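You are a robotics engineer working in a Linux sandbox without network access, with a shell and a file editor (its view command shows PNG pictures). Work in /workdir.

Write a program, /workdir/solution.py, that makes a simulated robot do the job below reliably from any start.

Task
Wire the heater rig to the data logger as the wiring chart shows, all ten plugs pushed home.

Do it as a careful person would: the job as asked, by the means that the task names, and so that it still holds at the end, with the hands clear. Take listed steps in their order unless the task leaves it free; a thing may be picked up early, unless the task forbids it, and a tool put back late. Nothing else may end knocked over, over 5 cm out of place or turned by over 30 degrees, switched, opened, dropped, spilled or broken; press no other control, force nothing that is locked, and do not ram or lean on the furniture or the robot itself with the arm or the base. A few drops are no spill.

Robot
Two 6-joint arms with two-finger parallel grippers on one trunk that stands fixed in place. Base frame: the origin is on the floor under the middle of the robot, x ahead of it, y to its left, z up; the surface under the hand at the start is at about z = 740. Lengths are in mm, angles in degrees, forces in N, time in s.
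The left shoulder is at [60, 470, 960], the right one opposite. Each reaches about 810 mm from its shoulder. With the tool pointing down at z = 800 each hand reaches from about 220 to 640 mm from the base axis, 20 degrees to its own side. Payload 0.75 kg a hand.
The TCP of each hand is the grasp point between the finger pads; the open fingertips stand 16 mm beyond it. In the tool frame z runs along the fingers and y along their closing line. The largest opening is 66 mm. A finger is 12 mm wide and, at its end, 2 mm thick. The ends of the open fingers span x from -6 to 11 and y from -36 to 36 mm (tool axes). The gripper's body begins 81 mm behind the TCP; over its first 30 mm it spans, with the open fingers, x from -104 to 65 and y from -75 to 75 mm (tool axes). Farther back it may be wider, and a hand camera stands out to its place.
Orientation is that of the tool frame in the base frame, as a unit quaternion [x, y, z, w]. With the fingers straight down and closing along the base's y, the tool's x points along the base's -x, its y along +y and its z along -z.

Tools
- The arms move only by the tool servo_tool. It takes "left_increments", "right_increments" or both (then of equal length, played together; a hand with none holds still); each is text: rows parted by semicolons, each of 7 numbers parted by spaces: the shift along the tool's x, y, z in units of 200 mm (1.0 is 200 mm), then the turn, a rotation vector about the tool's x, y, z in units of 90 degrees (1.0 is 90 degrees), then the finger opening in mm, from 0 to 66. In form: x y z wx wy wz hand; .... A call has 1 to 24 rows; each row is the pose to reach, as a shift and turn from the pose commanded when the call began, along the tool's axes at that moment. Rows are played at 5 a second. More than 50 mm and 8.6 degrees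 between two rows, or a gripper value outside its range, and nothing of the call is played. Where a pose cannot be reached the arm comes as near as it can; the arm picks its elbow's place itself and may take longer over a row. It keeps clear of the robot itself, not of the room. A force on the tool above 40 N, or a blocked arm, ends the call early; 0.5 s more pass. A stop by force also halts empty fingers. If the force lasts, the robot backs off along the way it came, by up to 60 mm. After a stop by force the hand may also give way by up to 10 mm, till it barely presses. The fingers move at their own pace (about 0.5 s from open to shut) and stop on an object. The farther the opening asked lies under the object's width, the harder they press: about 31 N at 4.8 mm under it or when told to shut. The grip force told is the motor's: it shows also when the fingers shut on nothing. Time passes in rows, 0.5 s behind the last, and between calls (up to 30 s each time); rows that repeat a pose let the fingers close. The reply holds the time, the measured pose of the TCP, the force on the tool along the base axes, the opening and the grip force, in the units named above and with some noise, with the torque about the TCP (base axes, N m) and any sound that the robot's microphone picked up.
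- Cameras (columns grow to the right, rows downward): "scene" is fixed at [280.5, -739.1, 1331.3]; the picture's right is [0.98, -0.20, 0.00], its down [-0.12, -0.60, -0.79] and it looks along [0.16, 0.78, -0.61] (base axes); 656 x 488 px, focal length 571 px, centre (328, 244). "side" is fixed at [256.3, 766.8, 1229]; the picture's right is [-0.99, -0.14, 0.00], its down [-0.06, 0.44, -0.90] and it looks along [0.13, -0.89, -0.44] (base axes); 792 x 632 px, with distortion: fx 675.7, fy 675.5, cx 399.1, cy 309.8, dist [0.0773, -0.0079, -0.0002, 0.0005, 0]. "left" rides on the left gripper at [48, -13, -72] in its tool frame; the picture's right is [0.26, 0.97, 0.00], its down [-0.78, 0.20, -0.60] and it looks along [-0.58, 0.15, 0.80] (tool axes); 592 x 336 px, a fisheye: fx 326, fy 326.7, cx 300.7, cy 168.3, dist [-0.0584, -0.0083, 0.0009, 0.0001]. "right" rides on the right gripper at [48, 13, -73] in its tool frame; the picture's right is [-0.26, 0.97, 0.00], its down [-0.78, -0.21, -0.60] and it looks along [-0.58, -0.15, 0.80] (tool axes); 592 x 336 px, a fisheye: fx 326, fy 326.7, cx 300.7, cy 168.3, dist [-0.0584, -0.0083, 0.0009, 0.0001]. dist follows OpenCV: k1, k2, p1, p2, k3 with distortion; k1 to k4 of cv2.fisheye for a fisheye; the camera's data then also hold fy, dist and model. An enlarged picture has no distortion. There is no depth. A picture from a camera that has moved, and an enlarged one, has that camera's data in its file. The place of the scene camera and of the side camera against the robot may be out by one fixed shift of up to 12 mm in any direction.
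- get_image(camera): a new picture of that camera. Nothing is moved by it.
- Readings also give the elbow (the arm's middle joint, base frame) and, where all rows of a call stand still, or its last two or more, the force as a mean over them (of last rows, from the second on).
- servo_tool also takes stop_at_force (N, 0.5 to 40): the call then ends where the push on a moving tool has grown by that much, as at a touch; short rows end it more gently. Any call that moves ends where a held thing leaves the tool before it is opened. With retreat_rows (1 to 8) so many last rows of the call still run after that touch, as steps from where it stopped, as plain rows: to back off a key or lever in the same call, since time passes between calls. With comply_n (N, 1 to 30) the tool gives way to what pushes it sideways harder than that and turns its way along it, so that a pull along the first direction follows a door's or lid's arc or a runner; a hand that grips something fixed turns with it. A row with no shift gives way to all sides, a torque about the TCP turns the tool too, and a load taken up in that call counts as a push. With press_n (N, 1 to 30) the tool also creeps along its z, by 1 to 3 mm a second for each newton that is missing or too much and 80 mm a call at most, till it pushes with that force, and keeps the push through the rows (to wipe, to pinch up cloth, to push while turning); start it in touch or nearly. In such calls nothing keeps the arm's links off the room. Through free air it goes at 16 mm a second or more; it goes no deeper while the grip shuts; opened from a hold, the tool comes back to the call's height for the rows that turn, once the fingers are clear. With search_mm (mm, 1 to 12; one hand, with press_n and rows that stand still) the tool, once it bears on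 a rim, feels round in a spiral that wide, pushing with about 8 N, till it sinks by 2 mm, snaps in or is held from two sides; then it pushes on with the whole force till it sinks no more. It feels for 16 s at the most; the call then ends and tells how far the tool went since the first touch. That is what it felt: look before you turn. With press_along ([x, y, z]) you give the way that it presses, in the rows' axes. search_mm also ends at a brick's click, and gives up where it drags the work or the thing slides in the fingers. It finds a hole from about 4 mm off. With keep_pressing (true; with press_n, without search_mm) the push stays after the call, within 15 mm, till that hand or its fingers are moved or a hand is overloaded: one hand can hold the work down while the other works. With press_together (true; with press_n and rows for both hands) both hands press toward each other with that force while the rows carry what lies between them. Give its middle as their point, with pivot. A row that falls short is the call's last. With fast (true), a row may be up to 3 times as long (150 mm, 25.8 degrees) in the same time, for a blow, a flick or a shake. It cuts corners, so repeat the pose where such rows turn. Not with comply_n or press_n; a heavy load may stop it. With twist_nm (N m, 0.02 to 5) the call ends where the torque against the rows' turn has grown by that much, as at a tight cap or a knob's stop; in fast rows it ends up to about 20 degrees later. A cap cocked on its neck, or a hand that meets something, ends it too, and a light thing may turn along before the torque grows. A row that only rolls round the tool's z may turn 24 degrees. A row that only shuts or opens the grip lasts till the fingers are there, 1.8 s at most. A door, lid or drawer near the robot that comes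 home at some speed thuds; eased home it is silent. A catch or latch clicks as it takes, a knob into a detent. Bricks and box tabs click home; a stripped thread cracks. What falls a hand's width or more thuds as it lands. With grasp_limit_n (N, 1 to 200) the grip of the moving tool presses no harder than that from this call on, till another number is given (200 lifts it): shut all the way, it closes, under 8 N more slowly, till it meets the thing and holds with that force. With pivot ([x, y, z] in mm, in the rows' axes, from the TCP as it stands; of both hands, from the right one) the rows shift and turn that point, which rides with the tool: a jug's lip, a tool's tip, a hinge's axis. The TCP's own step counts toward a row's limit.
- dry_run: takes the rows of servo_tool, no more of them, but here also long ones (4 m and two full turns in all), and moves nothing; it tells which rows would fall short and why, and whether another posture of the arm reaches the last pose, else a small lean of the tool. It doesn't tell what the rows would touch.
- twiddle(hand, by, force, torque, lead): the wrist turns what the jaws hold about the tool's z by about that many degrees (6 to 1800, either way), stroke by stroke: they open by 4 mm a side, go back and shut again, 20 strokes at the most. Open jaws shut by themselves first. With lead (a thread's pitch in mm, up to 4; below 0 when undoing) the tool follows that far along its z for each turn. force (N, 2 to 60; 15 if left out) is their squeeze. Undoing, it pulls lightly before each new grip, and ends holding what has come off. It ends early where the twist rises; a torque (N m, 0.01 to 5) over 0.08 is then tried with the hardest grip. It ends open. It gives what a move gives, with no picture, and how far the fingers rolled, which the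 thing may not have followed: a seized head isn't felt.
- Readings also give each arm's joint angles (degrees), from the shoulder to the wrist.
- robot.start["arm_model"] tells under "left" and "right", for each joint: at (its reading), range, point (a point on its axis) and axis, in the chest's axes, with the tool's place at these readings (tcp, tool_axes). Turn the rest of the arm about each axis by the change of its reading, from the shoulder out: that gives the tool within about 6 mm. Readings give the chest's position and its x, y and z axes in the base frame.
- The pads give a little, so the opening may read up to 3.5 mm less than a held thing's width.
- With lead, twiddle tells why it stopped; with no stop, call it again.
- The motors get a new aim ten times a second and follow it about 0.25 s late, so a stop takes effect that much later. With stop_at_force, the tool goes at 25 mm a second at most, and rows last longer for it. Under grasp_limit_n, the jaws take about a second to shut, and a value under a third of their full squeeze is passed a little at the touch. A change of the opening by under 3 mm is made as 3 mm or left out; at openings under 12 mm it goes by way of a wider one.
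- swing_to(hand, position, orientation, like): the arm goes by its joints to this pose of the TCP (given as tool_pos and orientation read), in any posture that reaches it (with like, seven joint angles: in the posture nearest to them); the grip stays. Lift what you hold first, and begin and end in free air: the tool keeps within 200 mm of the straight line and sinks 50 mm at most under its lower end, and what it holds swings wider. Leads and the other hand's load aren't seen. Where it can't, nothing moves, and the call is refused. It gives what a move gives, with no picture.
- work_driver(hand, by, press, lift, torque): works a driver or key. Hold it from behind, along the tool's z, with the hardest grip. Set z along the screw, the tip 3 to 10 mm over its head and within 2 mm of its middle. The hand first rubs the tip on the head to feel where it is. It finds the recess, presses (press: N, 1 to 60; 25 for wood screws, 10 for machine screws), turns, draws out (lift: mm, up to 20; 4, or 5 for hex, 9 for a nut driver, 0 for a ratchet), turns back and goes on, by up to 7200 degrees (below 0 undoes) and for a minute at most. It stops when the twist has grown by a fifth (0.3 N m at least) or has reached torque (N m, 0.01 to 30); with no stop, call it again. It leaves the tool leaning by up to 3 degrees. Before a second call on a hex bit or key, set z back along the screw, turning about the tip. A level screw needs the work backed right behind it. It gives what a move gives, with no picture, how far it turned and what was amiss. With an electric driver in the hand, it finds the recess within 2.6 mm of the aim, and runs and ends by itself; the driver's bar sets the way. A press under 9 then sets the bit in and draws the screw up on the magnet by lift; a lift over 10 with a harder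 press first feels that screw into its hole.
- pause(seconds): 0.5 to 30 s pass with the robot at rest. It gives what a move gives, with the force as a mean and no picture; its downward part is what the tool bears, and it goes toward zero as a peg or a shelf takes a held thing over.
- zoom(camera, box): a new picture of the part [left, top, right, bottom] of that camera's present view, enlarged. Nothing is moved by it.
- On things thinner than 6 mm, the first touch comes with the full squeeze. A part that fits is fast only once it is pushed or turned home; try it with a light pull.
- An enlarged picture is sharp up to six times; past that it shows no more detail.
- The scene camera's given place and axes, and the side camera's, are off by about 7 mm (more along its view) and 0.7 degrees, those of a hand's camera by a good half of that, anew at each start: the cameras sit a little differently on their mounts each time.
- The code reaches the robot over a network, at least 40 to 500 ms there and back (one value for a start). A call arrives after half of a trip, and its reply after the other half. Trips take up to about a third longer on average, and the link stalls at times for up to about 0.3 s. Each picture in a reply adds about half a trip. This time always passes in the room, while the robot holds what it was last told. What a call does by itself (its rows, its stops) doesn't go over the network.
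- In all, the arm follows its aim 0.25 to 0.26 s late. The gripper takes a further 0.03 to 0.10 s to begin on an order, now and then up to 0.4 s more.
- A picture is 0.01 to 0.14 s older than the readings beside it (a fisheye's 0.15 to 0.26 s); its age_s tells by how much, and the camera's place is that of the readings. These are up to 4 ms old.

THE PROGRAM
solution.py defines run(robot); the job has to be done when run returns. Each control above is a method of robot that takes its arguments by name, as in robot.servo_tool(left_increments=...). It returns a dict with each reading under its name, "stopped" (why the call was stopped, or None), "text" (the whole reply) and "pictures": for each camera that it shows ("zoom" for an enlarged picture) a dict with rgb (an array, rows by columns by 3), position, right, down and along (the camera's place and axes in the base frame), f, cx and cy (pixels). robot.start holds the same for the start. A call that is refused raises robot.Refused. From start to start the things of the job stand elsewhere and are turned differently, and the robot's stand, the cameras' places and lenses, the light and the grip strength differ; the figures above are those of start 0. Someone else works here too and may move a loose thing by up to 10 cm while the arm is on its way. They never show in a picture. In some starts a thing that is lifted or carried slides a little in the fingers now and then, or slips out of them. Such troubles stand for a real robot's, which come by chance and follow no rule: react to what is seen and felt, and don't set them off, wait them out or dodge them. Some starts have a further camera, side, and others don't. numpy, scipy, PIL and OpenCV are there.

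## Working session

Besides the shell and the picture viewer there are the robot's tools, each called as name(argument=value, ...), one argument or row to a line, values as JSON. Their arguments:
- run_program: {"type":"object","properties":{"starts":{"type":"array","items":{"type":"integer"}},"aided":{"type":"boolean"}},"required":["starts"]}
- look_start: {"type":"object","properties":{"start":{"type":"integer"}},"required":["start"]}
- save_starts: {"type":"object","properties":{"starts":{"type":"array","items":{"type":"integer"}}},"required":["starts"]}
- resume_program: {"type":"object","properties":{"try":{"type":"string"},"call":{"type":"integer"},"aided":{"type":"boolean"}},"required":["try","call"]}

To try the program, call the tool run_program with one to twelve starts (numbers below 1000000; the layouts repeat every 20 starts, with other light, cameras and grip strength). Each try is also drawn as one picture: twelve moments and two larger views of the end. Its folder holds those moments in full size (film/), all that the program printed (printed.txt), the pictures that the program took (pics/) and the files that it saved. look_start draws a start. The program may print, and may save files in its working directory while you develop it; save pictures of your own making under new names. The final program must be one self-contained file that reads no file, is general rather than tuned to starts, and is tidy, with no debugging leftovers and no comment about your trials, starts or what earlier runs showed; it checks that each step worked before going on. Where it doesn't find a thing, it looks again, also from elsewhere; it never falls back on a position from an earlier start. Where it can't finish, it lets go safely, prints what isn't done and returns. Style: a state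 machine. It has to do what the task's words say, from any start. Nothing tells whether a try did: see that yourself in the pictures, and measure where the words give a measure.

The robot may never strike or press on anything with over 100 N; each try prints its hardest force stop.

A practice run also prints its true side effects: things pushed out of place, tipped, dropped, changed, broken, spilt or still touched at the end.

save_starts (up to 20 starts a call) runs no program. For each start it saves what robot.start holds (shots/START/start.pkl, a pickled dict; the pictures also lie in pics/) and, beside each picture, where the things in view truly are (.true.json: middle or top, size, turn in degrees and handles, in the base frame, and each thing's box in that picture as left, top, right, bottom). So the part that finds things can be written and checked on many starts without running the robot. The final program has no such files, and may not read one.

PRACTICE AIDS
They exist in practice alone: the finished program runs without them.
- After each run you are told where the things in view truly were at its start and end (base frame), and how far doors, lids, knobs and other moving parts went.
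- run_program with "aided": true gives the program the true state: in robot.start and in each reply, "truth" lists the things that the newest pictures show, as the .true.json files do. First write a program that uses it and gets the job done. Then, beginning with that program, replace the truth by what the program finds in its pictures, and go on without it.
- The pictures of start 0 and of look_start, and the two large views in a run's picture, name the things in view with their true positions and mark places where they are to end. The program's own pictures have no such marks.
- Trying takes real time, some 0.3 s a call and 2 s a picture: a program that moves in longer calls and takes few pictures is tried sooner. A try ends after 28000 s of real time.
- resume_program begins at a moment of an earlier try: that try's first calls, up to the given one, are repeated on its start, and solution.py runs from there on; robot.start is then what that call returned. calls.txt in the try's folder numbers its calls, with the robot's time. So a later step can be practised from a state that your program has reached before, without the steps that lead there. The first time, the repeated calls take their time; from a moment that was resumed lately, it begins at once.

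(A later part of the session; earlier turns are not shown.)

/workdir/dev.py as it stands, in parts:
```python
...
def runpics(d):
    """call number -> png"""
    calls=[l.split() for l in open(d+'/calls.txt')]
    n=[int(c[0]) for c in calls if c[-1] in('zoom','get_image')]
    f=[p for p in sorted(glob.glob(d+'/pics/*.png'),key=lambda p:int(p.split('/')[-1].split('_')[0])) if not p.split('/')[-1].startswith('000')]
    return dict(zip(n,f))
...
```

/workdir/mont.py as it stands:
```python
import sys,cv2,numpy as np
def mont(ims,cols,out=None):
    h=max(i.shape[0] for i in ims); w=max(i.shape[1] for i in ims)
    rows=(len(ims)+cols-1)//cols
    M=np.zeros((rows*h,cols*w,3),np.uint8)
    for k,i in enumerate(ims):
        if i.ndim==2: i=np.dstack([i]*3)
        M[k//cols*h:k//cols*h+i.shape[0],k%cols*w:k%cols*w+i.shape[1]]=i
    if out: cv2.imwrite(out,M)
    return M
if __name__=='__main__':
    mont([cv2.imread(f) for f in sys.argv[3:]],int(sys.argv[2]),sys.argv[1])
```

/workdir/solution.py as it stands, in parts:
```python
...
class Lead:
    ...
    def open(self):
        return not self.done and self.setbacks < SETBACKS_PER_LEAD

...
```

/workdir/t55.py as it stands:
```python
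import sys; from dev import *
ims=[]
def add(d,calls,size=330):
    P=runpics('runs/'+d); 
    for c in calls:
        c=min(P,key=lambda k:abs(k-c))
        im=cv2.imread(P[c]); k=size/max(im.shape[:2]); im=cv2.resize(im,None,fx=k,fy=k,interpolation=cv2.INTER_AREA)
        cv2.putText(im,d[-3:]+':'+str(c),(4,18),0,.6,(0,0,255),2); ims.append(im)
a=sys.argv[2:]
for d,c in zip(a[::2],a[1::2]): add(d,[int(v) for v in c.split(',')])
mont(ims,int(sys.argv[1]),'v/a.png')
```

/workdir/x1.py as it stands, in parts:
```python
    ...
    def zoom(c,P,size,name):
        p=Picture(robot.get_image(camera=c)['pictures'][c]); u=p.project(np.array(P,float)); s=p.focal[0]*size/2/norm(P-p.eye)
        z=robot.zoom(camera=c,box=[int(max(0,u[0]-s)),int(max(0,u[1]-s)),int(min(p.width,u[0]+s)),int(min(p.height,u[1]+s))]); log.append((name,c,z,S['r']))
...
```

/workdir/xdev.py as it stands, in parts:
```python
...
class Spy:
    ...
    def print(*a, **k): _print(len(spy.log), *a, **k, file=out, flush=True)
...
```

```bash
cd /workdir && cut -c1-170 runs/036_start225/trace.txt | grep -v "^[0-9]* \(CH [0-9]\|BASE\|FIN\|AIR\) \[" | head -120
```

```text
0 == calibrate 0 1 
36 == survey 52 5 
42   loose [('y', 416, 220, 747, -2, 1.45), ('y', 330, 308, 747, 88, 1.41), ('y', 362, 167, 747, 65, 1.31)]
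42   loose [('y', 348, -315, 748, -91, 1.39), ('y', 317, -188, 749, -93, 1.23), ('y', 425, -208, 757, -21, 1.17)]
42 == choose 66 8 
42 connecting FIN to CH 3
42 == fetch 66 8 CH 3
44 == brush 71 10 CH 3
49 == fetch 79 10 CH 3
51 grip [16, 25, 16, 0, 5.5, 4.6, True, False, False] [ 424.8 -206.9  757. ] [-20.  -19.5  21.3] 1.17
54 near [ 425.1 -206.   756.1] [-20.  -19.5  21.5]
57 took 24.3
59 == pair 100 13 FIN
68 == fetch 133 17 FIN
70 grip [21, 25, 0, 0, 5.5, 1.4, True, False, False] [413.5 176.5 747.1] [46.1  1.3  0.6] 1.44
75 near [413.4 176.4 746.7] [46.   0.2 -0. ]
78 took 23.9
80 == carry 159 19 FIN
82 == insert 173 19 CH 3
95 == push 205 20 CH 3
96   ! heard: snap
100 CH 3: snapped home
104 == carry 226 20 FIN
105 == insert 231 20 FIN
118 == push 258 21 FIN
123   ! heard: snap
127 FIN: snapped home
131 == survey 284 21 FIN
137   loose [('y', 329, 309, 746, 89, 1.43), ('y', 361, 168, 747, 67, 1.39)]
137   loose [('y', 348, -315, 745, -92, 1.41), ('y', 316, -188, 747, -91, 1.36)]
137 == choose 295 22 FIN
137 connecting BASE to CH 2
137 == fetch 295 22 BASE
139 grip [21, 25, 0, 0, 5.5, 1.4, True, False, False] [361.2 168.2 746.8] [67.   0.1  1.7] 1.4
142 near [361.  168.  746.4] [66.9  0.2 -0.1]
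145 took 23.9
147 == pair 311 25 CH 2
153 == fetch 329 28 CH 2
155 grip [21, 25, 0, 0, 5.5, 1.4, True, False, False] [ 347.4 -288.1  747.2] [-89.   -0.3  -1.5] 1.42
158 near [ 348.5 -287.2  747.1] [-89.2  -0.2  -0.1]
161 took 23.9
163 == carry 346 29 CH 2
165 == insert 357 29 BASE
178 == push 381 30 BASE
179   ! heard: snap
183 BASE: snapped home
187 == carry 400 30 CH 2
188 == insert 405 30 CH 2
201 == push 431 30 CH 2
204   ! heard: snap
208 CH 2: snapped home
212 == survey 452 31 CH 2
218   loose [('y', 330, 309, 747, 89, 1.42)]
218   loose [('y', 315, -188, 747, -91, 1.42)]
218 == choose 466 34 CH 2
218 connecting AIR to CH 1
218 == fetch 466 34 CH 1
220 grip [21, 25, 0, 0, 5.5, 1.4, True, False, False] [ 315.7 -187.6  747.3] [-91.4  -0.9  -1.6] 1.43
223 near [ 316.9 -186.3  747.4] [-91.5  -0.2  -0.1]
228 took 23.9
230 == pair 483 37 AIR
232 == fetch 488 38 AIR
234 grip [21, 25, 0, 0, 5.5, 1.4, True, False, False] [329.7 308.8 747.6] [88.6 -0.1  1.3] 1.42
237 near [329.5 308.1 746.6] [88.6  0.2 -0. ]
240 took 23.9
242 == carry 506 39 AIR
244 == insert 516 39 CH 1
257 == push 542 40 CH 1
258   ! heard: snap
262 CH 1: snapped home
266 == carry 564 40 AIR
269 == insert 575 40 AIR
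282 == push 596 41 AIR
283   ! heard: snap
287 AIR: snapped home
291 == survey 610 41 AIR
291   loose []
291   loose []
291 == inspect 610 41 AIR
293 seat BASE True True [-0.1  0.1  0.6]
295 seat FIN True True [-0.4  0.1  0.9]
297 seat AIR True True [-0.4 -0.   0.6]
299 seat HEATER True True [-0.6 -0.5  0.1]
301 seat FAN True True [-0.6  0.1  0.5]
304 seat CH 1 True True [-1.  -0.1  0.6]
306 seat CH 2 True True [-0.3  0.   0.5]
308 seat CH 3 True True [-0.3 -0.   0.3]
310 seat TACHO True True [-0.4  0.   0.4]
312 seat 24 V True True [-0.2 -0.1  0.4]
313 == finish 637 43 24 V
313 all ten plugs are home
```

```bash
cd /workdir && cat src/*.py > solution.py && rm -rf v/src_final3 && cp -r src v/src_final3 && python -c "import solution" && wc -l solution.py && awk 'length>120' solution.py; python - <<'E'
import ast,re,collections
s=open('/workdir/solution.py').read(); t=ast.parse(s)
names=collections.Counter(re.findall(r'[A-Za-z_]\w*',s))
for n in ast.walk(t):
    if isinstance(n,(ast.FunctionDef,ast.ClassDef)) and names[n.name]<2 and not n.name.startswith('__'): print('unused',n.name)
    if isinstance(n,ast.FunctionDef):
        used={m.id for m in ast.walk(n) if isinstance(m,ast.Name) and isinstance(m.ctx,ast.Load)}
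        for a in n.args.args:
            if a.arg not in used and a.arg!='self': print('unused arg',n.name,a.arg)
        for m in ast.walk(n):
            if isinstance(m,ast.Name) and isinstance(m.ctx,ast.Store) and m.id not in used and m.id!='_': print('unused var',n.name,m.id)
    if isinstance(n,ast.Attribute) and isinstance(n.ctx,ast.Store) and len(re.findall(r'\.'+n.attr+r'\b',s))<2: print('unused attr',n.attr)
for n in t.body:
    if isinstance(n,ast.Assign):
        for m in ast.walk(n.targets[0]):
            if isinstance(m,ast.Name) and names[m.id]<2: print('unused const',m.id)
E
grep -n "open(\|pickle\|truth\|imwrite\|TODO\|start [0-9]" solution.py | grep -v "def open\|\.open"; grep -n "print(" solution.py | cut -c1-140; md5sum solution.py
```

```text
2203 solution.py
1412:                print(f"{state.__name__}: {trouble}")
1472:        print(f"connecting {self.lead}")
1623:        print(f"{end.label}: {'snapped home' if end.home else 'pushed in, but no snap was heard'}")
1713:        print("not connected: " + ", ".join(undone) if undone else "all ten plugs are home")
1722:                print(f"the {hand.name} hand is not clear: {trouble}")
b2e0dec19010ad202e01d04b726023ba  solution.py
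```

run_program(
  starts=[240,241,242,243,244,245,246,247,248,249],
)

```text
start 240: the program ran to its end; ended at 844 s after 530 calls; force stops 0; side effects: none; picture: runs/037_start240/film.png
truly, at the start (base frame, mm): thermocouple lead middle [314.0, -8.0, 742.0]; thermocouple plug middle [312.0, 242.0, 746.0], turned 0.0 degrees; thermocouple plug middle [315.0, -257.0, 746.0], turned -180.0 degrees; thermocouple lead middle [350.0, -82.0, 742.0]; thermocouple plug middle [358.0, 167.0, 746.0], turned 1.0 degrees; thermocouple plug middle [330.0, -330.0, 746.0], turned 175.0 degrees; thermocouple lead middle [395.0, 32.0, 742.0]; thermocouple plug middle [375.0, 280.0, 746.0], turned 4.0 degrees; thermocouple plug middle [412.0, -217.0, 746.0], turned -176.0 degrees; heater lead middle [438.0, -86.0, 743.0]; heater plug middle [491.0, 147.0, 746.0], turned -10.0 degrees; heater plug middle [425.0, -328.0, 746.0], turned 173.0 degrees; fan lead middle [459.0, 65.0, 742.0]; fan plug middle [450.0, 315.0, 746.0], turned 2.0 degrees; fan plug middle [471.0, -184.0, 746.0], turned -178.0 degrees; wiring chart middle [748.0, -107.0, 906.0], turned -88.0 degrees
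truly, at the end (base frame, mm): thermocouple lead middle [396.0, 18.0, 756.0]; thermocouple plug middle [522.0, 120.0, 776.0], turned -90.0 degrees; thermocouple plug middle [522.0, -80.0, 776.0], turned -90.0 degrees; thermocouple lead middle [421.0, 43.0, 758.0]; thermocouple plug middle [522.0, 210.0, 776.0], turned -90.0 degrees; thermocouple plug middle [522.0, -125.0, 776.0], turned -90.0 degrees; thermocouple lead middle [426.0, -8.0, 755.0]; thermocouple plug middle [522.0, 165.0, 776.0], turned -90.0 degrees; thermocouple plug middle [522.0, -170.0, 776.0], turned -90.0 degrees; heater lead middle [422.0, -86.0, 755.0]; heater plug middle [521.0, 75.0, 776.0], turned -90.0 degrees; heater plug middle [521.0, -260.0, 776.0], turned -91.0 degrees; fan lead middle [411.0, -74.0, 752.0]; fan plug middle [523.0, 30.0, 776.0], turned -90.0 degrees; fan plug middle [523.0, -215.0, 776.0], turned -90.0 degrees; antistatic foam pad middle [370.0, -720.0, 810.0]
connecting FAN to TACHO
TACHO: snapped home
FAN: snapped home
connecting HEATER to 24 V
HEATER: snapped home
24 V: snapped home
connecting FIN to CH 3
CH 3: snapped home
FIN: snapped home
connecting BASE to CH 2
BASE: snapped home
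CH 2: snapped home
connecting AIR to CH 1
CH 1: snapped home
AIR: snapped home
CH 1: pushed in, but no snap was heard
all ten plugs are home

start 241: the program ran to its end; ended at 1271 s after 740 calls; force stops 7, the hardest at 54 N; side effects: none; picture: runs/037_start241/film.png
truly, at the start (base frame, mm): thermocouple lead middle [268.0, -32.0, 742.0]; thermocouple plug middle [265.0, 218.0, 746.0], turned 1.0 degrees; thermocouple plug middle [271.0, -281.0, 746.0], turned -179.0 degrees; thermocouple lead middle [332.0, -119.0, 743.0]; thermocouple plug middle [322.0, 130.0, 746.0], turned 0.0 degrees; thermocouple plug middle [376.0, -363.0, 746.0], turned -164.0 degrees; thermocouple lead middle [368.0, -16.0, 742.0]; thermocouple plug middle [382.0, 232.0, 746.0], turned -3.0 degrees; thermocouple plug middle [403.0, -258.0, 746.0], turned -157.0 degrees; heater lead middle [349.0, -209.0, 743.0]; heater plug middle [385.0, 30.0, 746.0], turned 3.0 degrees; heater plug middle [305.0, -451.0, 746.0], turned 171.0 degrees; fan lead middle [461.0, 6.0, 742.0]; fan plug middle [480.0, 255.0, 746.0], turned -4.0 degrees; fan plug middle [444.0, -243.0, 746.0], turned 176.0 degrees; wiring chart middle [696.0, -136.0, 906.0], turned -91.0 degrees
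truly, at the end (base frame, mm): thermocouple lead middle [346.0, -30.0, 756.0]; thermocouple plug middle [472.0, 70.0, 776.0], turned -90.0 degrees; thermocouple plug middle [472.0, -130.0, 776.0], turned -90.0 degrees; thermocouple lead middle [372.0, -57.0, 757.0]; thermocouple plug middle [472.0, 115.0, 776.0], turned -89.0 degrees; thermocouple plug middle [472.0, -220.0, 776.0], turned -90.0 degrees; thermocouple lead middle [377.0, -16.0, 753.0]; thermocouple plug middle [472.0, 160.0, 776.0], turned -90.0 degrees; thermocouple plug middle [472.0, -175.0, 776.0], turned -90.0 degrees; heater lead middle [376.0, -136.0, 754.0]; heater plug middle [471.0, 25.0, 776.0], turned -90.0 degrees; heater plug middle [471.0, -310.0, 776.0], turned -89.0 degrees; fan lead middle [407.0, -103.0, 753.0]; fan plug middle [473.0, -20.0, 777.0], turned -89.0 degrees; fan plug middle [473.0, -265.0, 776.0], turned -90.0 degrees; wiring chart middle [696.0, -136.0, 906.0], turned -91.0 degrees
connecting FAN to TACHO
TACHO: snapped home
FAN: snapped home
connecting BASE to CH 2
BASE: snapped home
CH 2: snapped home
connecting HEATER to 24 V
brush: stopped in row 9 (left hand): the force on the tool changed by as much as was asked; the commanded pose now lies on the row's line, as far along as the tool got
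fetch: the fingers closed to 0.0 mm on the red plug
fetch: stopped in row 5 (left hand): the force on the tool passed its limit at 40 N (the readings are from after the stop); the commanded pose is now the measured one
fetch: stopped in row 5 (left hand): the force on the tool passed its limit at 41 N (the readings are from after the stop); the commanded pose is now the measured one
fetch: stopped in row 4 (left hand): the force on the tool passed its limit at 45 N (the readings are from after the stop); the commanded pose is now the measured one
fetch: stopped in row 6 (left hand): the force on the tool passed its limit at 54 N (the readings are from after the stop); the commanded pose is now the measured one
fetch: stopped in row 5 (left hand): the force on the tool passed its limit at 46 N (the readings are from after the stop); the commanded pose is now the measured one
fetch: stopped in row 6 (left hand): the force on the tool passed its limit at 40 N (the readings are from after the stop); the commanded pose is now the measured one
fetch: stopped in row 5 (left hand): the force on the tool passed its limit at 42 N (the readings are from after the stop); the commanded pose is now the measured one
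HEATER: snapped home
24 V: snapped home
connecting FIN to CH 3
FIN: snapped home
CH 3: snapped home
connecting AIR to CH 1
CH 1: snapped home
AIR: snapped home
24 V: pushed in, but no snap was heard
all ten plugs are home

start 242: the program ran to its end; ended at 992 s after 561 calls; force stops 0; side effects: none; picture: runs/037_start242/film.png
truly, at the start (base frame, mm): thermocouple lead middle [377.0, 117.0, 742.0]; thermocouple plug middle [430.0, 361.0, 746.0], turned -12.0 degrees; thermocouple plug middle [323.0, -127.0, 746.0], turned 168.0 degrees; thermocouple lead middle [379.0, -90.0, 743.0]; thermocouple plug middle [404.0, 157.0, 747.0], turned -14.0 degrees; thermocouple plug middle [383.0, -339.0, 746.0], turned -179.0 degrees; thermocouple lead middle [388.0, 30.0, 743.0]; thermocouple plug middle [361.0, 276.0, 746.0], turned 1.0 degrees; thermocouple plug middle [402.0, -217.0, 746.0], turned -178.0 degrees; heater lead middle [481.0, -174.0, 743.0]; heater plug middle [528.0, 68.0, 746.0], turned -11.0 degrees; heater plug middle [450.0, -419.0, 746.0], turned 173.0 degrees; fan lead middle [496.0, 28.0, 742.0]; fan plug middle [482.0, 278.0, 746.0], turned 3.0 degrees; fan plug middle [513.0, -221.0, 746.0], turned -177.0 degrees
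truly, at the end (base frame, mm): thermocouple lead middle [415.0, 51.0, 757.0]; thermocouple plug middle [522.0, 120.0, 776.0], turned -90.0 degrees; thermocouple plug middle [522.0, -80.0, 776.0], turned -89.0 degrees; thermocouple lead middle [428.0, 44.0, 755.0]; thermocouple plug middle [522.0, 210.0, 776.0], turned -90.0 degrees; thermocouple plug middle [522.0, -125.0, 776.0], turned -90.0 degrees; thermocouple lead middle [424.0, -8.0, 754.0]; thermocouple plug middle [522.0, 165.0, 776.0], turned -90.0 degrees; thermocouple plug middle [522.0, -170.0, 776.0], turned -90.0 degrees; heater lead middle [439.0, -94.0, 752.0]; heater plug middle [521.0, 75.0, 776.0], turned -90.0 degrees; heater plug middle [521.0, -260.0, 776.0], turned -89.0 degrees; fan lead middle [435.0, -54.0, 755.0]; fan plug middle [523.0, 30.0, 776.0], turned -91.0 degrees; fan plug middle [523.0, -215.0, 776.0], turned -90.0 degrees; antistatic foam pad middle [370.0, -720.0, 810.0]
connecting BASE to CH 2
BASE: snapped home
CH 2: snapped home
connecting HEATER to 24 V
HEATER: snapped home
24 V: snapped home
connecting FAN to TACHO
TACHO: snapped home
FAN: snapped home
connecting FIN to CH 3
CH 3: snapped home
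FIN: snapped home
connecting AIR to CH 1
CH 1: snapped home
AIR: snapped home
all ten plugs are home

start 243: the program ran to its end; ended at 1003 s after 501 calls; force stops 0; side effects: none; picture: runs/037_start243/film.png
truly, at the start (base frame, mm): thermocouple lead middle [328.0, 15.0, 742.0]; thermocouple plug middle [320.0, 264.0, 746.0], turned 2.0 degrees; thermocouple plug middle [337.0, -234.0, 746.0], turned -178.0 degrees; thermocouple lead middle [413.0, -148.0, 742.0]; thermocouple plug middle [373.0, 98.0, 746.0], turned 12.0 degrees; thermocouple plug middle [454.0, -394.0, 746.0], turned -171.0 degrees; thermocouple lead middle [456.0, -28.0, 742.0]; thermocouple plug middle [435.0, 220.0, 746.0], turned 7.0 degrees; thermocouple plug middle [473.0, -277.0, 746.0], turned -176.0 degrees; heater lead middle [470.0, -131.0, 743.0]; heater plug middle [406.0, 107.0, 746.0], turned 21.0 degrees; heater plug middle [509.0, -376.0, 746.0], turned -172.0 degrees; fan lead middle [498.0, 59.0, 742.0]; fan plug middle [492.0, 309.0, 746.0], turned 2.0 degrees; fan plug middle [507.0, -191.0, 746.0], turned -178.0 degrees; wiring chart middle [748.0, -44.0, 906.0], turned -91.0 degrees
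truly, at the end (base frame, mm): thermocouple lead middle [396.0, 18.0, 756.0]; thermocouple plug middle [522.0, 120.0, 776.0], turned -90.0 degrees; thermocouple plug middle [522.0, -80.0, 776.0], turned -90.0 degrees; thermocouple lead middle [426.0, -8.0, 752.0]; thermocouple plug middle [522.0, 165.0, 776.0], turned -90.0 degrees; thermocouple plug middle [522.0, -170.0, 776.0], turned -90.0 degrees; thermocouple lead middle [436.0, 27.0, 752.0]; thermocouple plug middle [522.0, 210.0, 776.0], turned -90.0 degrees; thermocouple plug middle [522.0, -125.0, 776.0], turned -90.0 degrees; heater lead middle [431.0, -83.0, 754.0]; heater plug middle [521.0, 75.0, 776.0], turned -90.0 degrees; heater plug middle [521.0, -260.0, 776.0], turned -90.0 degrees; fan lead middle [419.0, -61.0, 755.0]; fan plug middle [523.0, 30.0, 776.0], turned -91.0 degrees; fan plug middle [523.0, -215.0, 776.0], turned -90.0 degrees; antistatic foam pad middle [370.0, -720.0, 810.0]
connecting FAN to TACHO
TACHO: snapped home
FAN: snapped home
connecting HEATER to 24 V
HEATER: snapped home
24 V: snapped home
connecting FIN to CH 3
FIN: snapped home
CH 3: snapped home
connecting BASE to CH 2
BASE: snapped home
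CH 2: snapped home
connecting AIR to CH 1
CH 1: snapped home
AIR: snapped home
all ten plugs are home

start 244: the program ran to its end; ended at 810 s after 510 calls; force stops 0; side effects: none; picture: runs/037_start244/film.png
truly, at the start (base frame, mm): thermocouple lead middle [324.0, 25.0, 742.0]; thermocouple plug middle [319.0, 275.0, 746.0], turned 1.0 degrees; thermocouple plug middle [328.0, -224.0, 746.0], turned -179.0 degrees; thermocouple lead middle [356.0, -104.0, 742.0]; thermocouple plug middle [373.0, 145.0, 746.0], turned -4.0 degrees; thermocouple plug middle [340.0, -353.0, 746.0], turned 176.0 degrees; thermocouple lead middle [419.0, 21.0, 742.0]; thermocouple plug middle [428.0, 269.0, 746.0], turned -10.0 degrees; thermocouple plug middle [414.0, -228.0, 746.0], turned 178.0 degrees; heater lead middle [440.0, -73.0, 742.0]; heater plug middle [438.0, 175.0, 746.0], turned 4.0 degrees; heater plug middle [443.0, -321.0, 746.0], turned -179.0 degrees; fan lead middle [493.0, -62.0, 742.0]; fan plug middle [509.0, 187.0, 746.0], turned -3.0 degrees; fan plug middle [479.0, -312.0, 746.0], turned 177.0 degrees
truly, at the end (base frame, mm): thermocouple lead middle [396.0, 18.0, 756.0]; thermocouple plug middle [522.0, 120.0, 776.0], turned -91.0 degrees; thermocouple plug middle [522.0, -80.0, 776.0], turned -90.0 degrees; thermocouple lead middle [421.0, 44.0, 759.0]; thermocouple plug middle [522.0, 210.0, 776.0], turned -90.0 degrees; thermocouple plug middle [522.0, -125.0, 776.0], turned -90.0 degrees; thermocouple lead middle [427.0, 4.0, 752.0]; thermocouple plug middle [522.0, 165.0, 776.0], turned -90.0 degrees; thermocouple plug middle [522.0, -170.0, 776.0], turned -90.0 degrees; heater lead middle [439.0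, -85.0, 753.0]; heater plug middle [521.0, 75.0, 776.0], turned -90.0 degrees; heater plug middle [521.0, -260.0, 776.0], turned -90.0 degrees; fan lead middle [427.0, -64.0, 754.0]; fan plug middle [523.0, 30.0, 776.0], turned -90.0 degrees; fan plug middle [523.0, -215.0, 776.0], turned -90.0 degrees; antistatic foam pad middle [370.0, -720.0, 810.0]
connecting FAN to TACHO
FAN: snapped home
TACHO: snapped home
connecting HEATER to 24 V
HEATER: snapped home
24 V: snapped home
connecting FIN to CH 3
CH 3: snapped home
FIN: snapped home
connecting BASE to CH 2
BASE: snapped home
CH 2: snapped home
connecting AIR to CH 1
CH 1: snapped home
AIR: snapped home
all ten plugs are home

start 245: the program ran to its end; ended at 812 s after 514 calls; force stops 0; side effects: none; picture: runs/037_start245/film.png
truly, at the start (base frame, mm): thermocouple lead middle [324.0, 63.0, 742.0]; thermocouple plug middle [329.0, 312.0, 746.0], turned -1.0 degrees; thermocouple plug middle [319.0, -187.0, 746.0], turned 179.0 degrees; thermocouple lead middle [357.0, -64.0, 742.0]; thermocouple plug middle [364.0, 185.0, 746.0], turned -1.0 degrees; thermocouple plug middle [353.0, -313.0, 746.0], turned 179.0 degrees; thermocouple lead middle [390.0, 21.0, 742.0]; thermocouple plug middle [382.0, 270.0, 746.0], turned 2.0 degrees; thermocouple plug middle [395.0, -228.0, 746.0], turned -178.0 degrees; heater lead middle [512.0, -109.0, 742.0]; heater plug middle [484.0, 137.0, 746.0], turned 6.0 degrees; heater plug middle [540.0, -355.0, 746.0], turned -174.0 degrees; fan lead middle [487.0, 16.0, 742.0]; fan plug middle [464.0, 265.0, 746.0], turned 5.0 degrees; fan plug middle [511.0, -233.0, 746.0], turned -175.0 degrees
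truly, at the end (base frame, mm): thermocouple lead middle [396.0, 19.0, 756.0]; thermocouple plug middle [522.0, 120.0, 776.0], turned -90.0 degrees; thermocouple plug middle [522.0, -80.0, 776.0], turned -90.0 degrees; thermocouple lead middle [420.0, 41.0, 757.0]; thermocouple plug middle [522.0, 210.0, 776.0], turned -90.0 degrees; thermocouple plug middle [522.0, -125.0, 776.0], turned -90.0 degrees; thermocouple lead middle [424.0, -6.0, 757.0]; thermocouple plug middle [522.0, 165.0, 776.0], turned -90.0 degrees; thermocouple plug middle [522.0, -170.0, 776.0], turned -90.0 degrees; heater lead middle [427.0, -88.0, 752.0]; heater plug middle [521.0, 75.0, 776.0], turned -90.0 degrees; heater plug middle [521.0, -260.0, 776.0], turned -90.0 degrees; fan lead middle [417.0, -73.0, 755.0]; fan plug middle [523.0, 30.0, 776.0], turned -91.0 degrees; fan plug middle [523.0, -215.0, 776.0], turned -90.0 degrees; antistatic foam pad middle [370.0, -720.0, 810.0]
connecting FAN to TACHO
TACHO: snapped home
FAN: snapped home
connecting HEATER to 24 V
24 V: snapped home
HEATER: snapped home
connecting FIN to CH 3
CH 3: snapped home
FIN: snapped home
connecting BASE to CH 2
BASE: snapped home
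CH 2: snapped home
connecting AIR to CH 1
CH 1: snapped home
AIR: snapped home
all ten plugs are home

start 246: the program ran to its end; ended at 832 s after 560 calls; force stops 0; side effects: none; picture: runs/037_start246/film.png
truly, at the start (base frame, mm): thermocouple lead middle [349.0, -32.0, 742.0]; thermocouple plug middle [364.0, 217.0, 746.0], turned -3.0 degrees; thermocouple plug middle [334.0, -281.0, 746.0], turned 177.0 degrees; thermocouple lead middle [475.0, -197.0, 743.0]; thermocouple plug middle [518.0, 47.0, 747.0], turned -16.0 degrees; thermocouple plug middle [452.0, -446.0, 746.0], turned 175.0 degrees; thermocouple lead middle [432.0, 27.0, 743.0]; thermocouple plug middle [472.0, 270.0, 746.0], turned -8.0 degrees; thermocouple plug middle [404.0, -217.0, 746.0], turned 178.0 degrees; heater lead middle [414.0, -113.0, 744.0]; heater plug middle [428.0, 132.0, 746.0], turned -13.0 degrees; heater plug middle [413.0, -361.0, 746.0], turned 179.0 degrees; fan lead middle [494.0, -109.0, 742.0]; fan plug middle [492.0, 141.0, 746.0], turned 0.0 degrees; fan plug middle [494.0, -358.0, 746.0], turned -180.0 degrees; wiring chart middle [766.0, -106.0, 906.0], turned -91.0 degrees
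truly, at the end (base frame, mm): thermocouple lead middle [396.0, -30.0, 756.0]; thermocouple plug middle [522.0, 70.0, 776.0], turned -90.0 degrees; thermocouple plug middle [522.0, -130.0, 776.0], turned -91.0 degrees; thermocouple lead middle [429.0, -49.0, 753.0]; thermocouple plug middle [522.0, 115.0, 776.0], turned -90.0 degrees; thermocouple plug middle [522.0, -220.0, 776.0], turned -90.0 degrees; thermocouple lead middle [442.0, -19.0, 761.0]; thermocouple plug middle [522.0, 160.0, 776.0], turned -90.0 degrees; thermocouple plug middle [522.0, -175.0, 776.0], turned -90.0 degrees; heater lead middle [430.0, -147.0, 755.0]; heater plug middle [521.0, 25.0, 776.0], turned -90.0 degrees; heater plug middle [521.0, -310.0, 776.0], turned -90.0 degrees; fan lead middle [453.0, -141.0, 759.0]; fan plug middle [523.0, -20.0, 776.0], turned -90.0 degrees; fan plug middle [523.0, -265.0, 776.0], turned -90.0 degrees
connecting FAN to TACHO
FAN: snapped home
TACHO: snapped home
connecting FIN to CH 3
FIN: snapped home
CH 3: snapped home
connecting BASE to CH 2
CH 2: snapped home
BASE: snapped home
connecting HEATER to 24 V
HEATER: snapped home
24 V: snapped home
connecting AIR to CH 1
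CH 1: snapped home
AIR: snapped home
all ten plugs are home

start 247: the program ran to its end; ended at 820 s after 588 calls; force stops 0; side effects: none; picture: runs/037_start247/film.png
truly, at the start (base frame, mm): thermocouple lead middle [227.0, 49.0, 742.0]; thermocouple plug middle [227.0, 298.0, 746.0], turned 0.0 degrees; thermocouple plug middle [226.0, -201.0, 746.0], turned 180.0 degrees; thermocouple lead middle [248.0, -26.0, 742.0]; thermocouple plug middle [260.0, 222.0, 746.0], turned -3.0 degrees; thermocouple plug middle [237.0, -276.0, 746.0], turned 176.0 degrees; thermocouple lead middle [307.0, 79.0, 742.0]; thermocouple plug middle [312.0, 329.0, 746.0], turned -1.0 degrees; thermocouple plug middle [300.0, -170.0, 746.0], turned 179.0 degrees; heater lead middle [368.0, -111.0, 743.0]; heater plug middle [389.0, 135.0, 747.0], turned -4.0 degrees; heater plug middle [346.0, -358.0, 746.0], turned 175.0 degrees; fan lead middle [388.0, 2.0, 742.0]; fan plug middle [377.0, 252.0, 746.0], turned 3.0 degrees; fan plug middle [402.0, -247.0, 746.0], turned -177.0 degrees; wiring chart middle [652.0, -124.0, 906.0], turned -89.0 degrees
truly, at the end (base frame, mm): thermocouple lead middle [296.0, 18.0, 756.0]; thermocouple plug middle [422.0, 120.0, 776.0], turned -90.0 degrees; thermocouple plug middle [422.0, -80.0, 776.0], turned -90.0 degrees; thermocouple lead middle [322.0, 40.0, 755.0]; thermocouple plug middle [422.0, 210.0, 776.0], turned -90.0 degrees; thermocouple plug middle [422.0, -125.0, 776.0], turned -90.0 degrees; thermocouple lead middle [322.0, -6.0, 755.0]; thermocouple plug middle [422.0, 165.0, 776.0], turned -90.0 degrees; thermocouple plug middle [422.0, -170.0, 776.0], turned -90.0 degrees; heater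 lead middle [334.0, -103.0, 753.0]; heater plug middle [421.0, 75.0, 776.0], turned -90.0 degrees; heater plug middle [421.0, -260.0, 776.0], turned -90.0 degrees; fan lead middle [337.0, -52.0, 758.0]; fan plug middle [423.0, 30.0, 776.0], turned -90.0 degrees; fan plug middle [423.0, -215.0, 776.0], turned -90.0 degrees; wiring chart middle [652.0, -124.0, 906.0], turned -89.0 degrees
connecting FAN to TACHO
TACHO: snapped home
FAN: snapped home
connecting HEATER to 24 V
HEATER: snapped home
24 V: snapped home
connecting FIN to CH 3
CH 3: snapped home
FIN: snapped home
connecting BASE to CH 2
CH 2: snapped home
BASE: snapped home
connecting AIR to CH 1
CH 1: snapped home
AIR: snapped home
all ten plugs are home

start 248: the program ran to its end; ended at 842 s after 506 calls; force stops 0; side effects: none; picture: runs/037_start248/film.png
truly, at the start (base frame, mm): thermocouple lead middle [271.0, -72.0, 742.0]; thermocouple plug middle [266.0, 178.0, 746.0], turned 1.0 degrees; thermocouple plug middle [275.0, -321.0, 746.0], turned -179.0 degrees; thermocouple lead middle [331.0, -72.0, 742.0]; thermocouple plug middle [333.0, 178.0, 746.0], turned 0.0 degrees; thermocouple plug middle [331.0, -321.0, 746.0], turned 180.0 degrees; thermocouple lead middle [357.0, 18.0, 742.0]; thermocouple plug middle [351.0, 268.0, 746.0], turned 1.0 degrees; thermocouple plug middle [361.0, -231.0, 746.0], turned -179.0 degrees; heater lead middle [416.0, -137.0, 742.0]; heater plug middle [388.0, 109.0, 746.0], turned 6.0 degrees; heater plug middle [442.0, -383.0, 746.0], turned -174.0 degrees; fan lead middle [430.0, 67.0, 743.0]; fan plug middle [439.0, 316.0, 746.0], turned -2.0 degrees; fan plug middle [390.0, -178.0, 747.0], turned 157.0 degrees; wiring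 chart middle [716.0, -37.0, 906.0], turned -92.0 degrees
truly, at the end (base frame, mm): thermocouple lead middle [346.0, 25.0, 756.0]; thermocouple plug middle [472.0, 120.0, 776.0], turned -90.0 degrees; thermocouple plug middle [472.0, -80.0, 776.0], turned -90.0 degrees; thermocouple lead middle [372.0, 43.0, 756.0]; thermocouple plug middle [472.0, 210.0, 776.0], turned -90.0 degrees; thermocouple plug middle [472.0, -125.0, 776.0], turned -90.0 degrees; thermocouple lead middle [373.0, -3.0, 755.0]; thermocouple plug middle [472.0, 165.0, 776.0], turned -90.0 degrees; thermocouple plug middle [472.0, -170.0, 776.0], turned -90.0 degrees; heater lead middle [373.0, -89.0, 753.0]; heater plug middle [471.0, 75.0, 776.0], turned -90.0 degrees; heater plug middle [471.0, -260.0, 776.0], turned -90.0 degrees; fan lead middle [390.0, -76.0, 755.0]; fan plug middle [473.0, 30.0, 776.0], turned -90.0 degrees; fan plug middle [473.0, -215.0, 776.0], turned -90.0 degrees; antistatic foam pad middle [320.0, -720.0, 810.0]
connecting FAN to TACHO
TACHO: snapped home
FAN: snapped home
connecting HEATER to 24 V
HEATER: snapped home
24 V: snapped home
connecting FIN to CH 3
CH 3: snapped home
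FIN: snapped home
connecting BASE to CH 2
BASE: snapped home
CH 2: snapped home
connecting AIR to CH 1
AIR: snapped home
CH 1: snapped home
all ten plugs are home

start 249: the program ran to its end; ended at 959 s after 542 calls; force stops 0; side effects: none; picture: runs/037_start249/film.png
truly, at the start (base frame, mm): thermocouple lead middle [279.0, 6.0, 742.0]; thermocouple plug middle [286.0, 255.0, 746.0], turned -1.0 degrees; thermocouple plug middle [273.0, -243.0, 746.0], turned 178.0 degrees; thermocouple lead middle [317.0, -113.0, 742.0]; thermocouple plug middle [322.0, 136.0, 746.0], turned -1.0 degrees; thermocouple plug middle [315.0, -363.0, 746.0], turned 179.0 degrees; thermocouple lead middle [343.0, 33.0, 742.0]; thermocouple plug middle [342.0, 283.0, 746.0], turned 0.0 degrees; thermocouple plug middle [342.0, -216.0, 746.0], turned -180.0 degrees; heater lead middle [440.0, -129.0, 742.0]; heater plug middle [453.0, 118.0, 746.0], turned -3.0 degrees; heater plug middle [431.0, -377.0, 746.0], turned 177.0 degrees; fan lead middle [468.0, 77.0, 742.0]; fan plug middle [485.0, 326.0, 746.0], turned -4.0 degrees; fan plug middle [454.0, -173.0, 746.0], turned 177.0 degrees
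truly, at the end (base frame, mm): thermocouple lead middle [346.0, 19.0, 756.0]; thermocouple plug middle [472.0, 120.0, 776.0], turned -90.0 degrees; thermocouple plug middle [472.0, -80.0, 776.0], turned -90.0 degrees; thermocouple lead middle [372.0, 43.0, 756.0]; thermocouple plug middle [472.0, 210.0, 776.0], turned -90.0 degrees; thermocouple plug middle [472.0, -125.0, 776.0], turned -90.0 degrees; thermocouple lead middle [372.0, -4.0, 755.0]; thermocouple plug middle [472.0, 165.0, 776.0], turned -90.0 degrees; thermocouple plug middle [472.0, -170.0, 776.0], turned -90.0 degrees; heater lead middle [407.0, -69.0, 759.0]; heater plug middle [471.0, 75.0, 776.0], turned -90.0 degrees; heater plug middle [471.0, -260.0, 776.0], turned -90.0 degrees; fan lead middle [384.0, -74.0, 754.0]; fan plug middle [473.0, 30.0, 776.0], turned -90.0 degrees; fan plug middle [473.0, -215.0, 776.0], turned -90.0 degrees; antistatic foam pad middle [320.0, -720.0, 810.0]
connecting FAN to TACHO
TACHO: snapped home
FAN: snapped home
connecting HEATER to 24 V
brush: stopped in row 11 (left hand): the force on the tool changed by as much as was asked; the commanded pose now lies on the row's line, as far along as the tool got
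HEATER: snapped home
24 V: snapped home
connecting FIN to CH 3
CH 3: snapped home
FIN: snapped home
connecting BASE to CH 2
BASE: snapped home
CH 2: snapped home
connecting AIR to CH 1
CH 1: snapped home
AIR: snapped home
all ten plugs are home
```

```bash
cd /workdir && ls runs/037_start241 && python - <<'E'
from dev import *
P=runpics('runs/037_start241'); print(list(P))
E
sed -n '235,400p' runs/037_start241/calls.txt | awk '{printf "%s:%s:%s ", $1,$2,substr($4,1,2)}'
```

```text
calls.txt
film
film.png
pics
printed.txt
solution.py
[4, 7, 10, 13, 16, 18, 20, 22, 24, 27, 29, 31, 33, 35, 38, 40, 43, 45, 48, 51, 56, 58, 60, 63, 68, 72, 74, 76, 78, 81, 83, 85, 87, 89, 91, 93, 101, 103, 105, 107, 109, 111, 114, 116, 118, 120, 122, 129, 131, 134, 137, 140, 146, 148, 151, 154, 161, 165, 176, 179, 186, 190, 192, 194, 196, 198, 201, 203, 205, 207, 209, 211, 219, 221, 223, 225, 228, 230, 232, 234, 241, 243, 246, 249, 255, 257, 259, 266, 268, 270, 272, 285, 289, 291, 293, 307, 310, 312, 325, 328, 336, 339, 341, 343, 357, 360, 368, 371, 373, 388, 391, 399, 402, 404, 417, 420, 435, 438, 444, 446, 448, 451, 453, 458, 462, 464, 466, 468, 471, 473, 475, 477, 479, 487, 489, 491, 493, 496, 498, 500, 502, 504, 506, 513, 516, 519, 522, 527, 529, 532, 535, 538, 543, 547, 549, 551, 553, 556, 558, 560, 562, 570, 572, 574, 576, 579, 581, 583, 585, 592, 595, 598, 602, 607, 609, 611, 615, 620, 624, 626, 628, 630, 632, 635, 637, 639, 641, 643, 651, 653, 655, 657, 659, 662, 664, 666, 668, 675, 677, 679, 681, 683, 686, 688, 690, 692, 694, 696, 699, 702, 706, 708, 715, 718, 720, 722, 724, 726, 729, 731, 733, 735, 737]
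235:402.9:se 236:404.4:se 237:406.3:se 238:408.4:se 239:411.5:se 240:415.3:se 241:415.5:zo 242:419.2:se 243:419.4:zo 244:423.6:se 245:427.3:se 246:427.5:zo 247:433.3:se 248:437.2:se 249:437.4:zo 250:440.8:se 251:442.9:se 252:446.6:se 253:448.9:se 254:452.2:se 255:452.4:zo 256:455.2:se 257:455.5:zo 258:458.2:se 259:458.4:zo 260:464.1:se 261:466.2:se 262:467.4:se 263:469.9:se 264:472.2:se 265:476.9:se 266:477.1:zo 267:479.7:se 268:479.9:zo 269:484.1:se 270:484.3:zo 271:487.9:se 272:488.1:zo 273:493.8:se 274:495.7:se 275:496.9:se 276:498.0:se 277:500.9:se 278:502.4:pa 279:503.9:se 280:505.8:se 281:507.9:se 282:512.2:se 283:513.3:se 284:517.7:se 285:517.9:zo 286:525.1:se 287:527.2:se 288:528.7:se 289:528.9:zo 290:530.4:se 291:530.6:zo 292:532.1:se 293:532.3:zo 294:533.8:se 295:535.3:se 296:536.4:se 297:537.5:se 298:539.2:se 299:540.7:se 300:542.2:pa 301:543.7:se 302:545.8:se 303:547.9:se 304:552.3:se 305:553.4:se 306:557.3:se 307:557.5:zo 308:561.9:se 309:563.4:se 310:563.6:zo 311:565.1:se 312:565.3:zo 313:566.8:se 314:567.9:se 315:569.4:se 316:570.9:se 317:572.5:se 318:574.0:pa 319:575.7:se 320:577.8:se 321:579.9:se 322:584.3:se 323:585.4:se 324:589.3:se 325:589.7:zo 326:594.2:se 327:595.8:se 328:595.9:zo 329:597.8:se 330:599.3:pa 331:601.4:se 332:603.5:se 333:607.8:se 334:608.9:se 335:612.9:se 336:613.1:zo 337:617.8:se 338:619.3:se 339:619.5:zo 340:621.1:se 341:621.2:zo 342:622.5:se 343:622.7:zo 344:624.3:se 345:625.4:se 346:626.9:se 347:628.2:se 348:629.7:se 349:631.2:se 350:632.7:pa 351:634.2:se 352:636.1:se 353:638.2:se 354:642.5:se 355:643.6:se 356:647.6:se 357:647.8:zo 358:652.2:se 359:653.9:se 360:654.1:zo 361:656.1:se 362:657.6:pa 363:659.8:se 364:661.9:se 365:666.2:se 366:667.3:se 367:671.3:se 368:671.5:zo 369:675.8:se 370:677.5:se 371:677.7:zo 372:679.2:se 373:679.4:zo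 374:680.9:se 375:682.0:se 376:683.1:se 377:684.6:se 378:686.0:se 379:687.5:se 380:689.1:se 381:690.6:pa 382:692.1:se 383:694.0:se 384:696.1:se 385:700.5:se 386:701.6:se 387:705.6:se 388:705.8:zo 389:709.8:se 390:711.4:se 391:711.5:zo 392:713.6:se 393:715.1:pa 394:717.0:se 395:719.1:se 396:723.4:se 397:724.6:se 398:728.5:se 399:728.7:zo 400:732.7:se 
```

View /workdir/runs/037_start241/film.png

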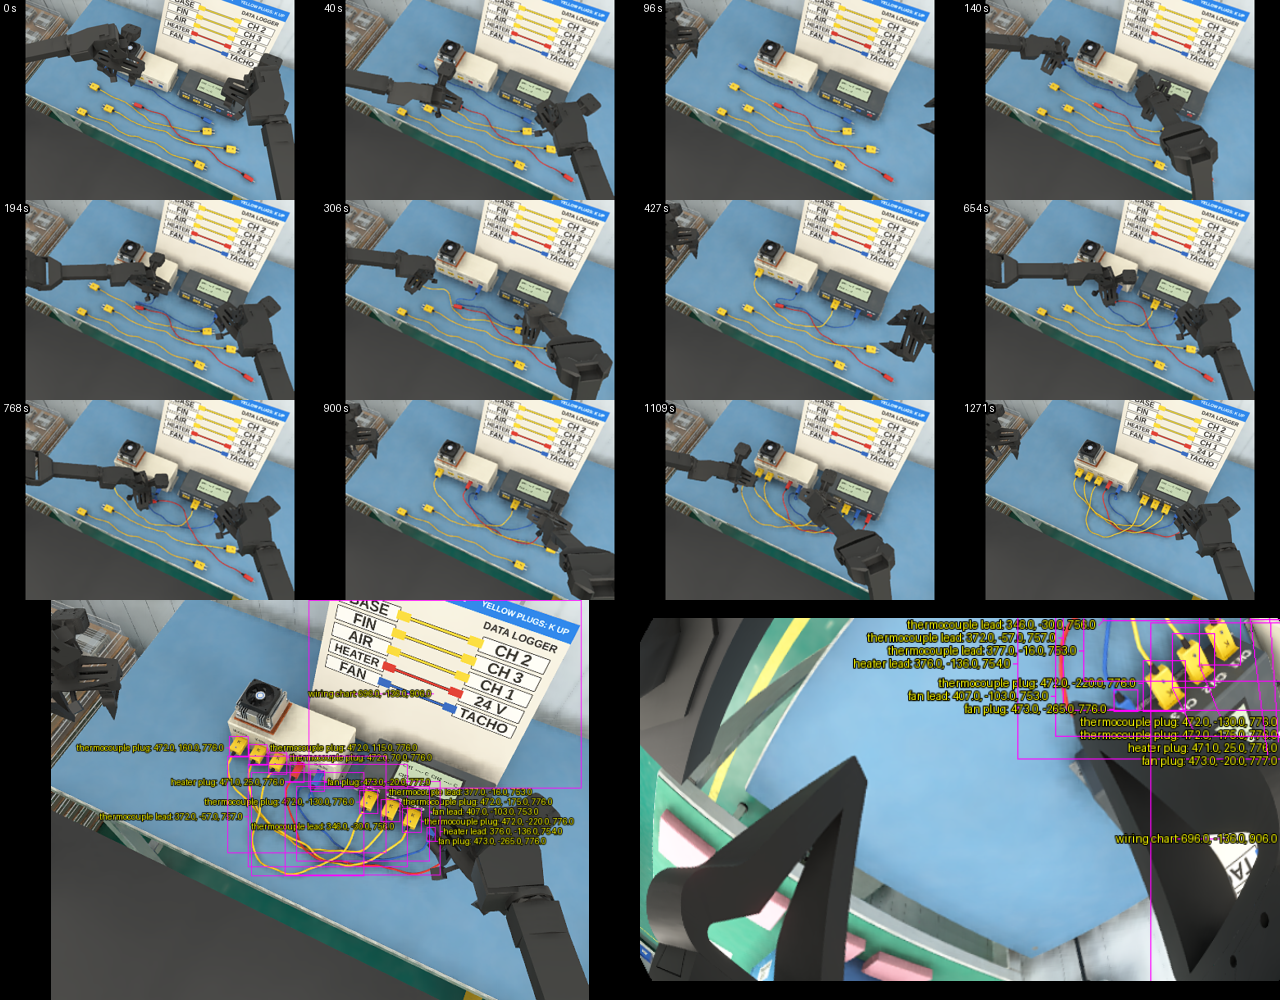

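```bash
cd /workdir && python t55.py 5 037_start241 257,259,266,268,270,272,285,289,293,307,310,312,325,328,336,343,357,360,417,420 && ls runs/037_start241/film
```

```text
00_0s.png
01_40s.png
02_96s.png
03_140s.png
04_194s.png
05_306s.png
06_427s.png
07_654s.png
08_768s.png
09_900s.png
10_1109s.png
11_1271s.png
```

View /workdir/v/a.png

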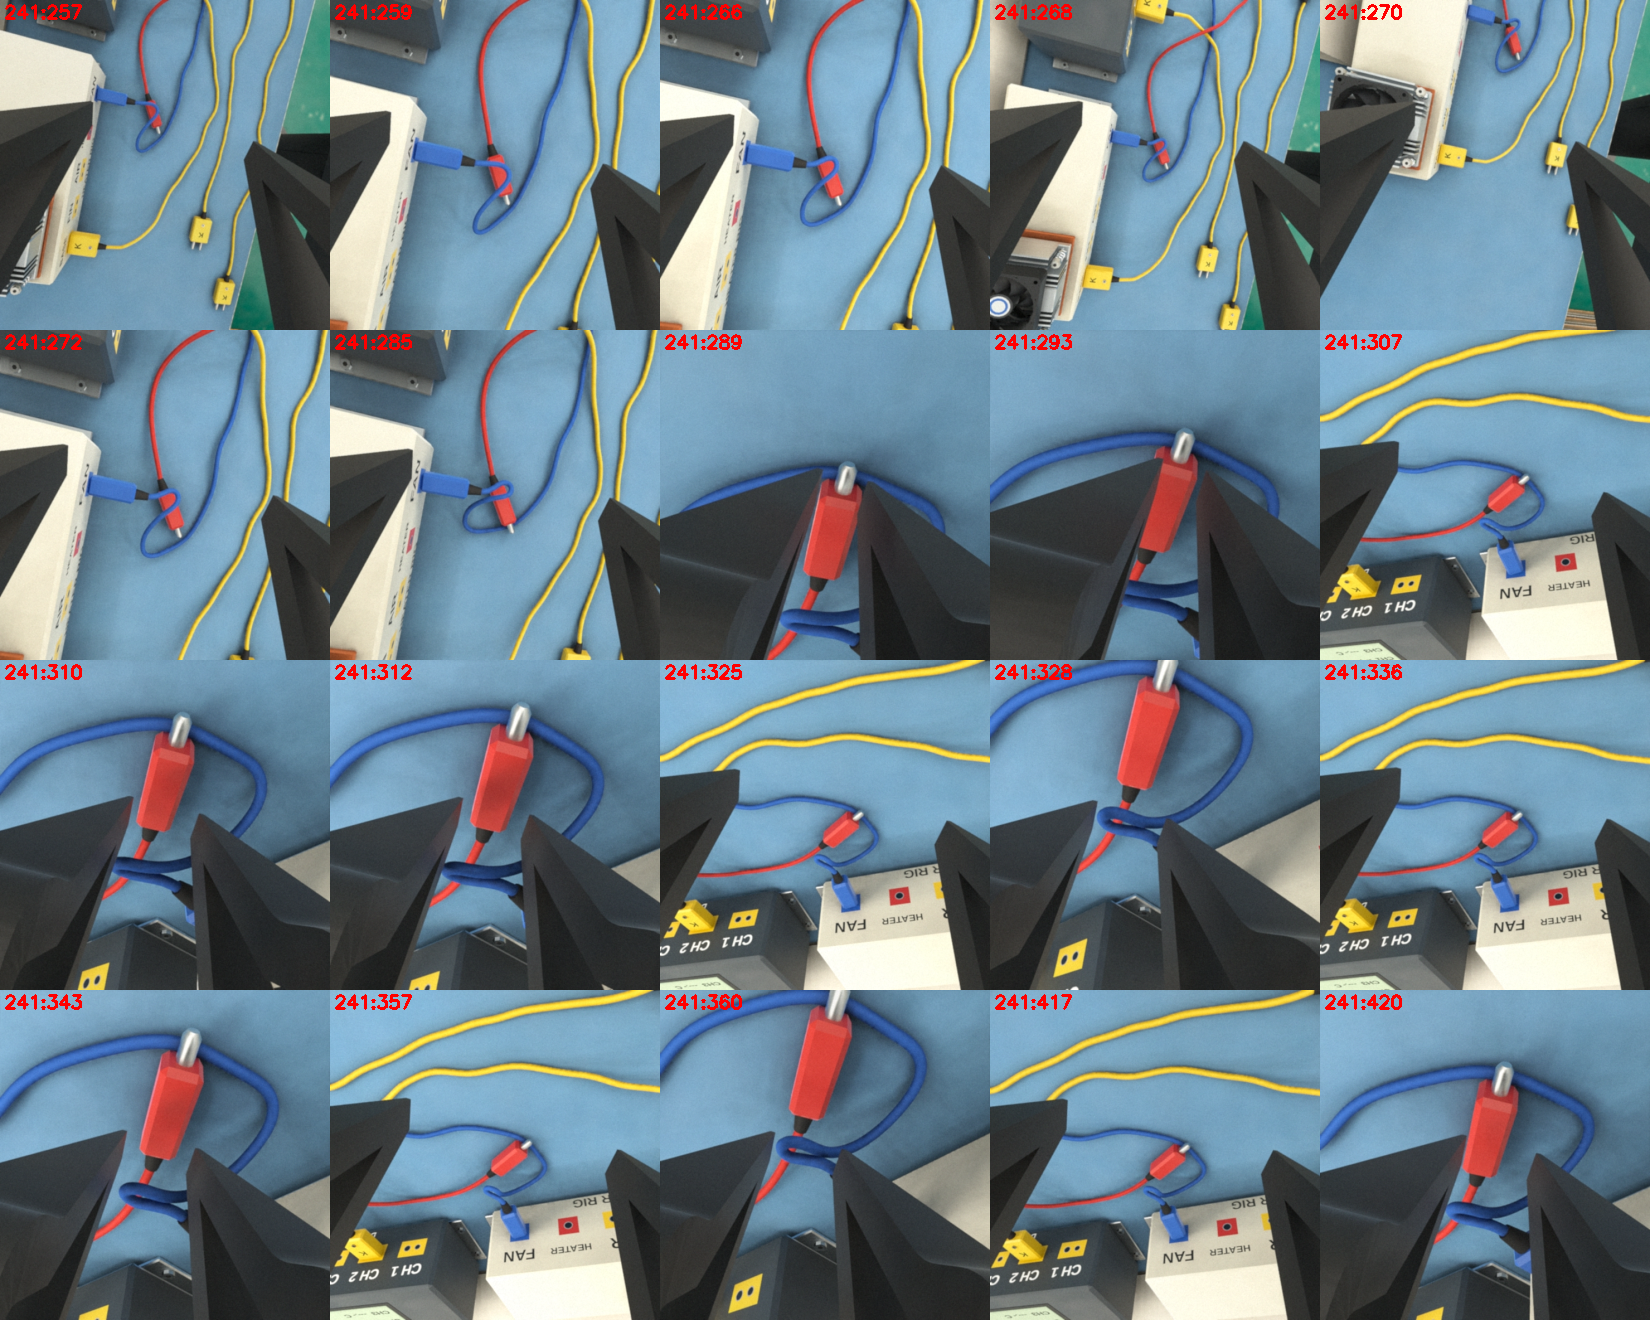

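```bash
cd /workdir && cp solution.py v/final_037.py && cat > solution.py <<'E'
import numpy as np, cv2, pickle
def run(robot):
    for cam in ('scene', 'side', 'right'):
        try: r = robot.get_image(camera=cam)
        except robot.Refused: continue
        p = r['pictures'][cam]; print(r['text'][:600] if cam == 'scene' else '')
        if cam == 'right': continue
        d = np.array([440, -10, 810]) - p['position']; u = p['cx'] + p['f'] * (d @ p['right']) / (d @ p['along']); v = p['cy'] + p['f'] * (d @ p['down']) / (d @ p['along'])
        r = robot.zoom(camera=cam, box=[int(u-70), int(v-70), int(u+70), int(v+70)]); cv2.imwrite(f'{cam}.png', next(iter(r['pictures'].values()))['rgb'][..., ::-1])
    print(robot.start['text'])
E
```

```text
(no output)
```

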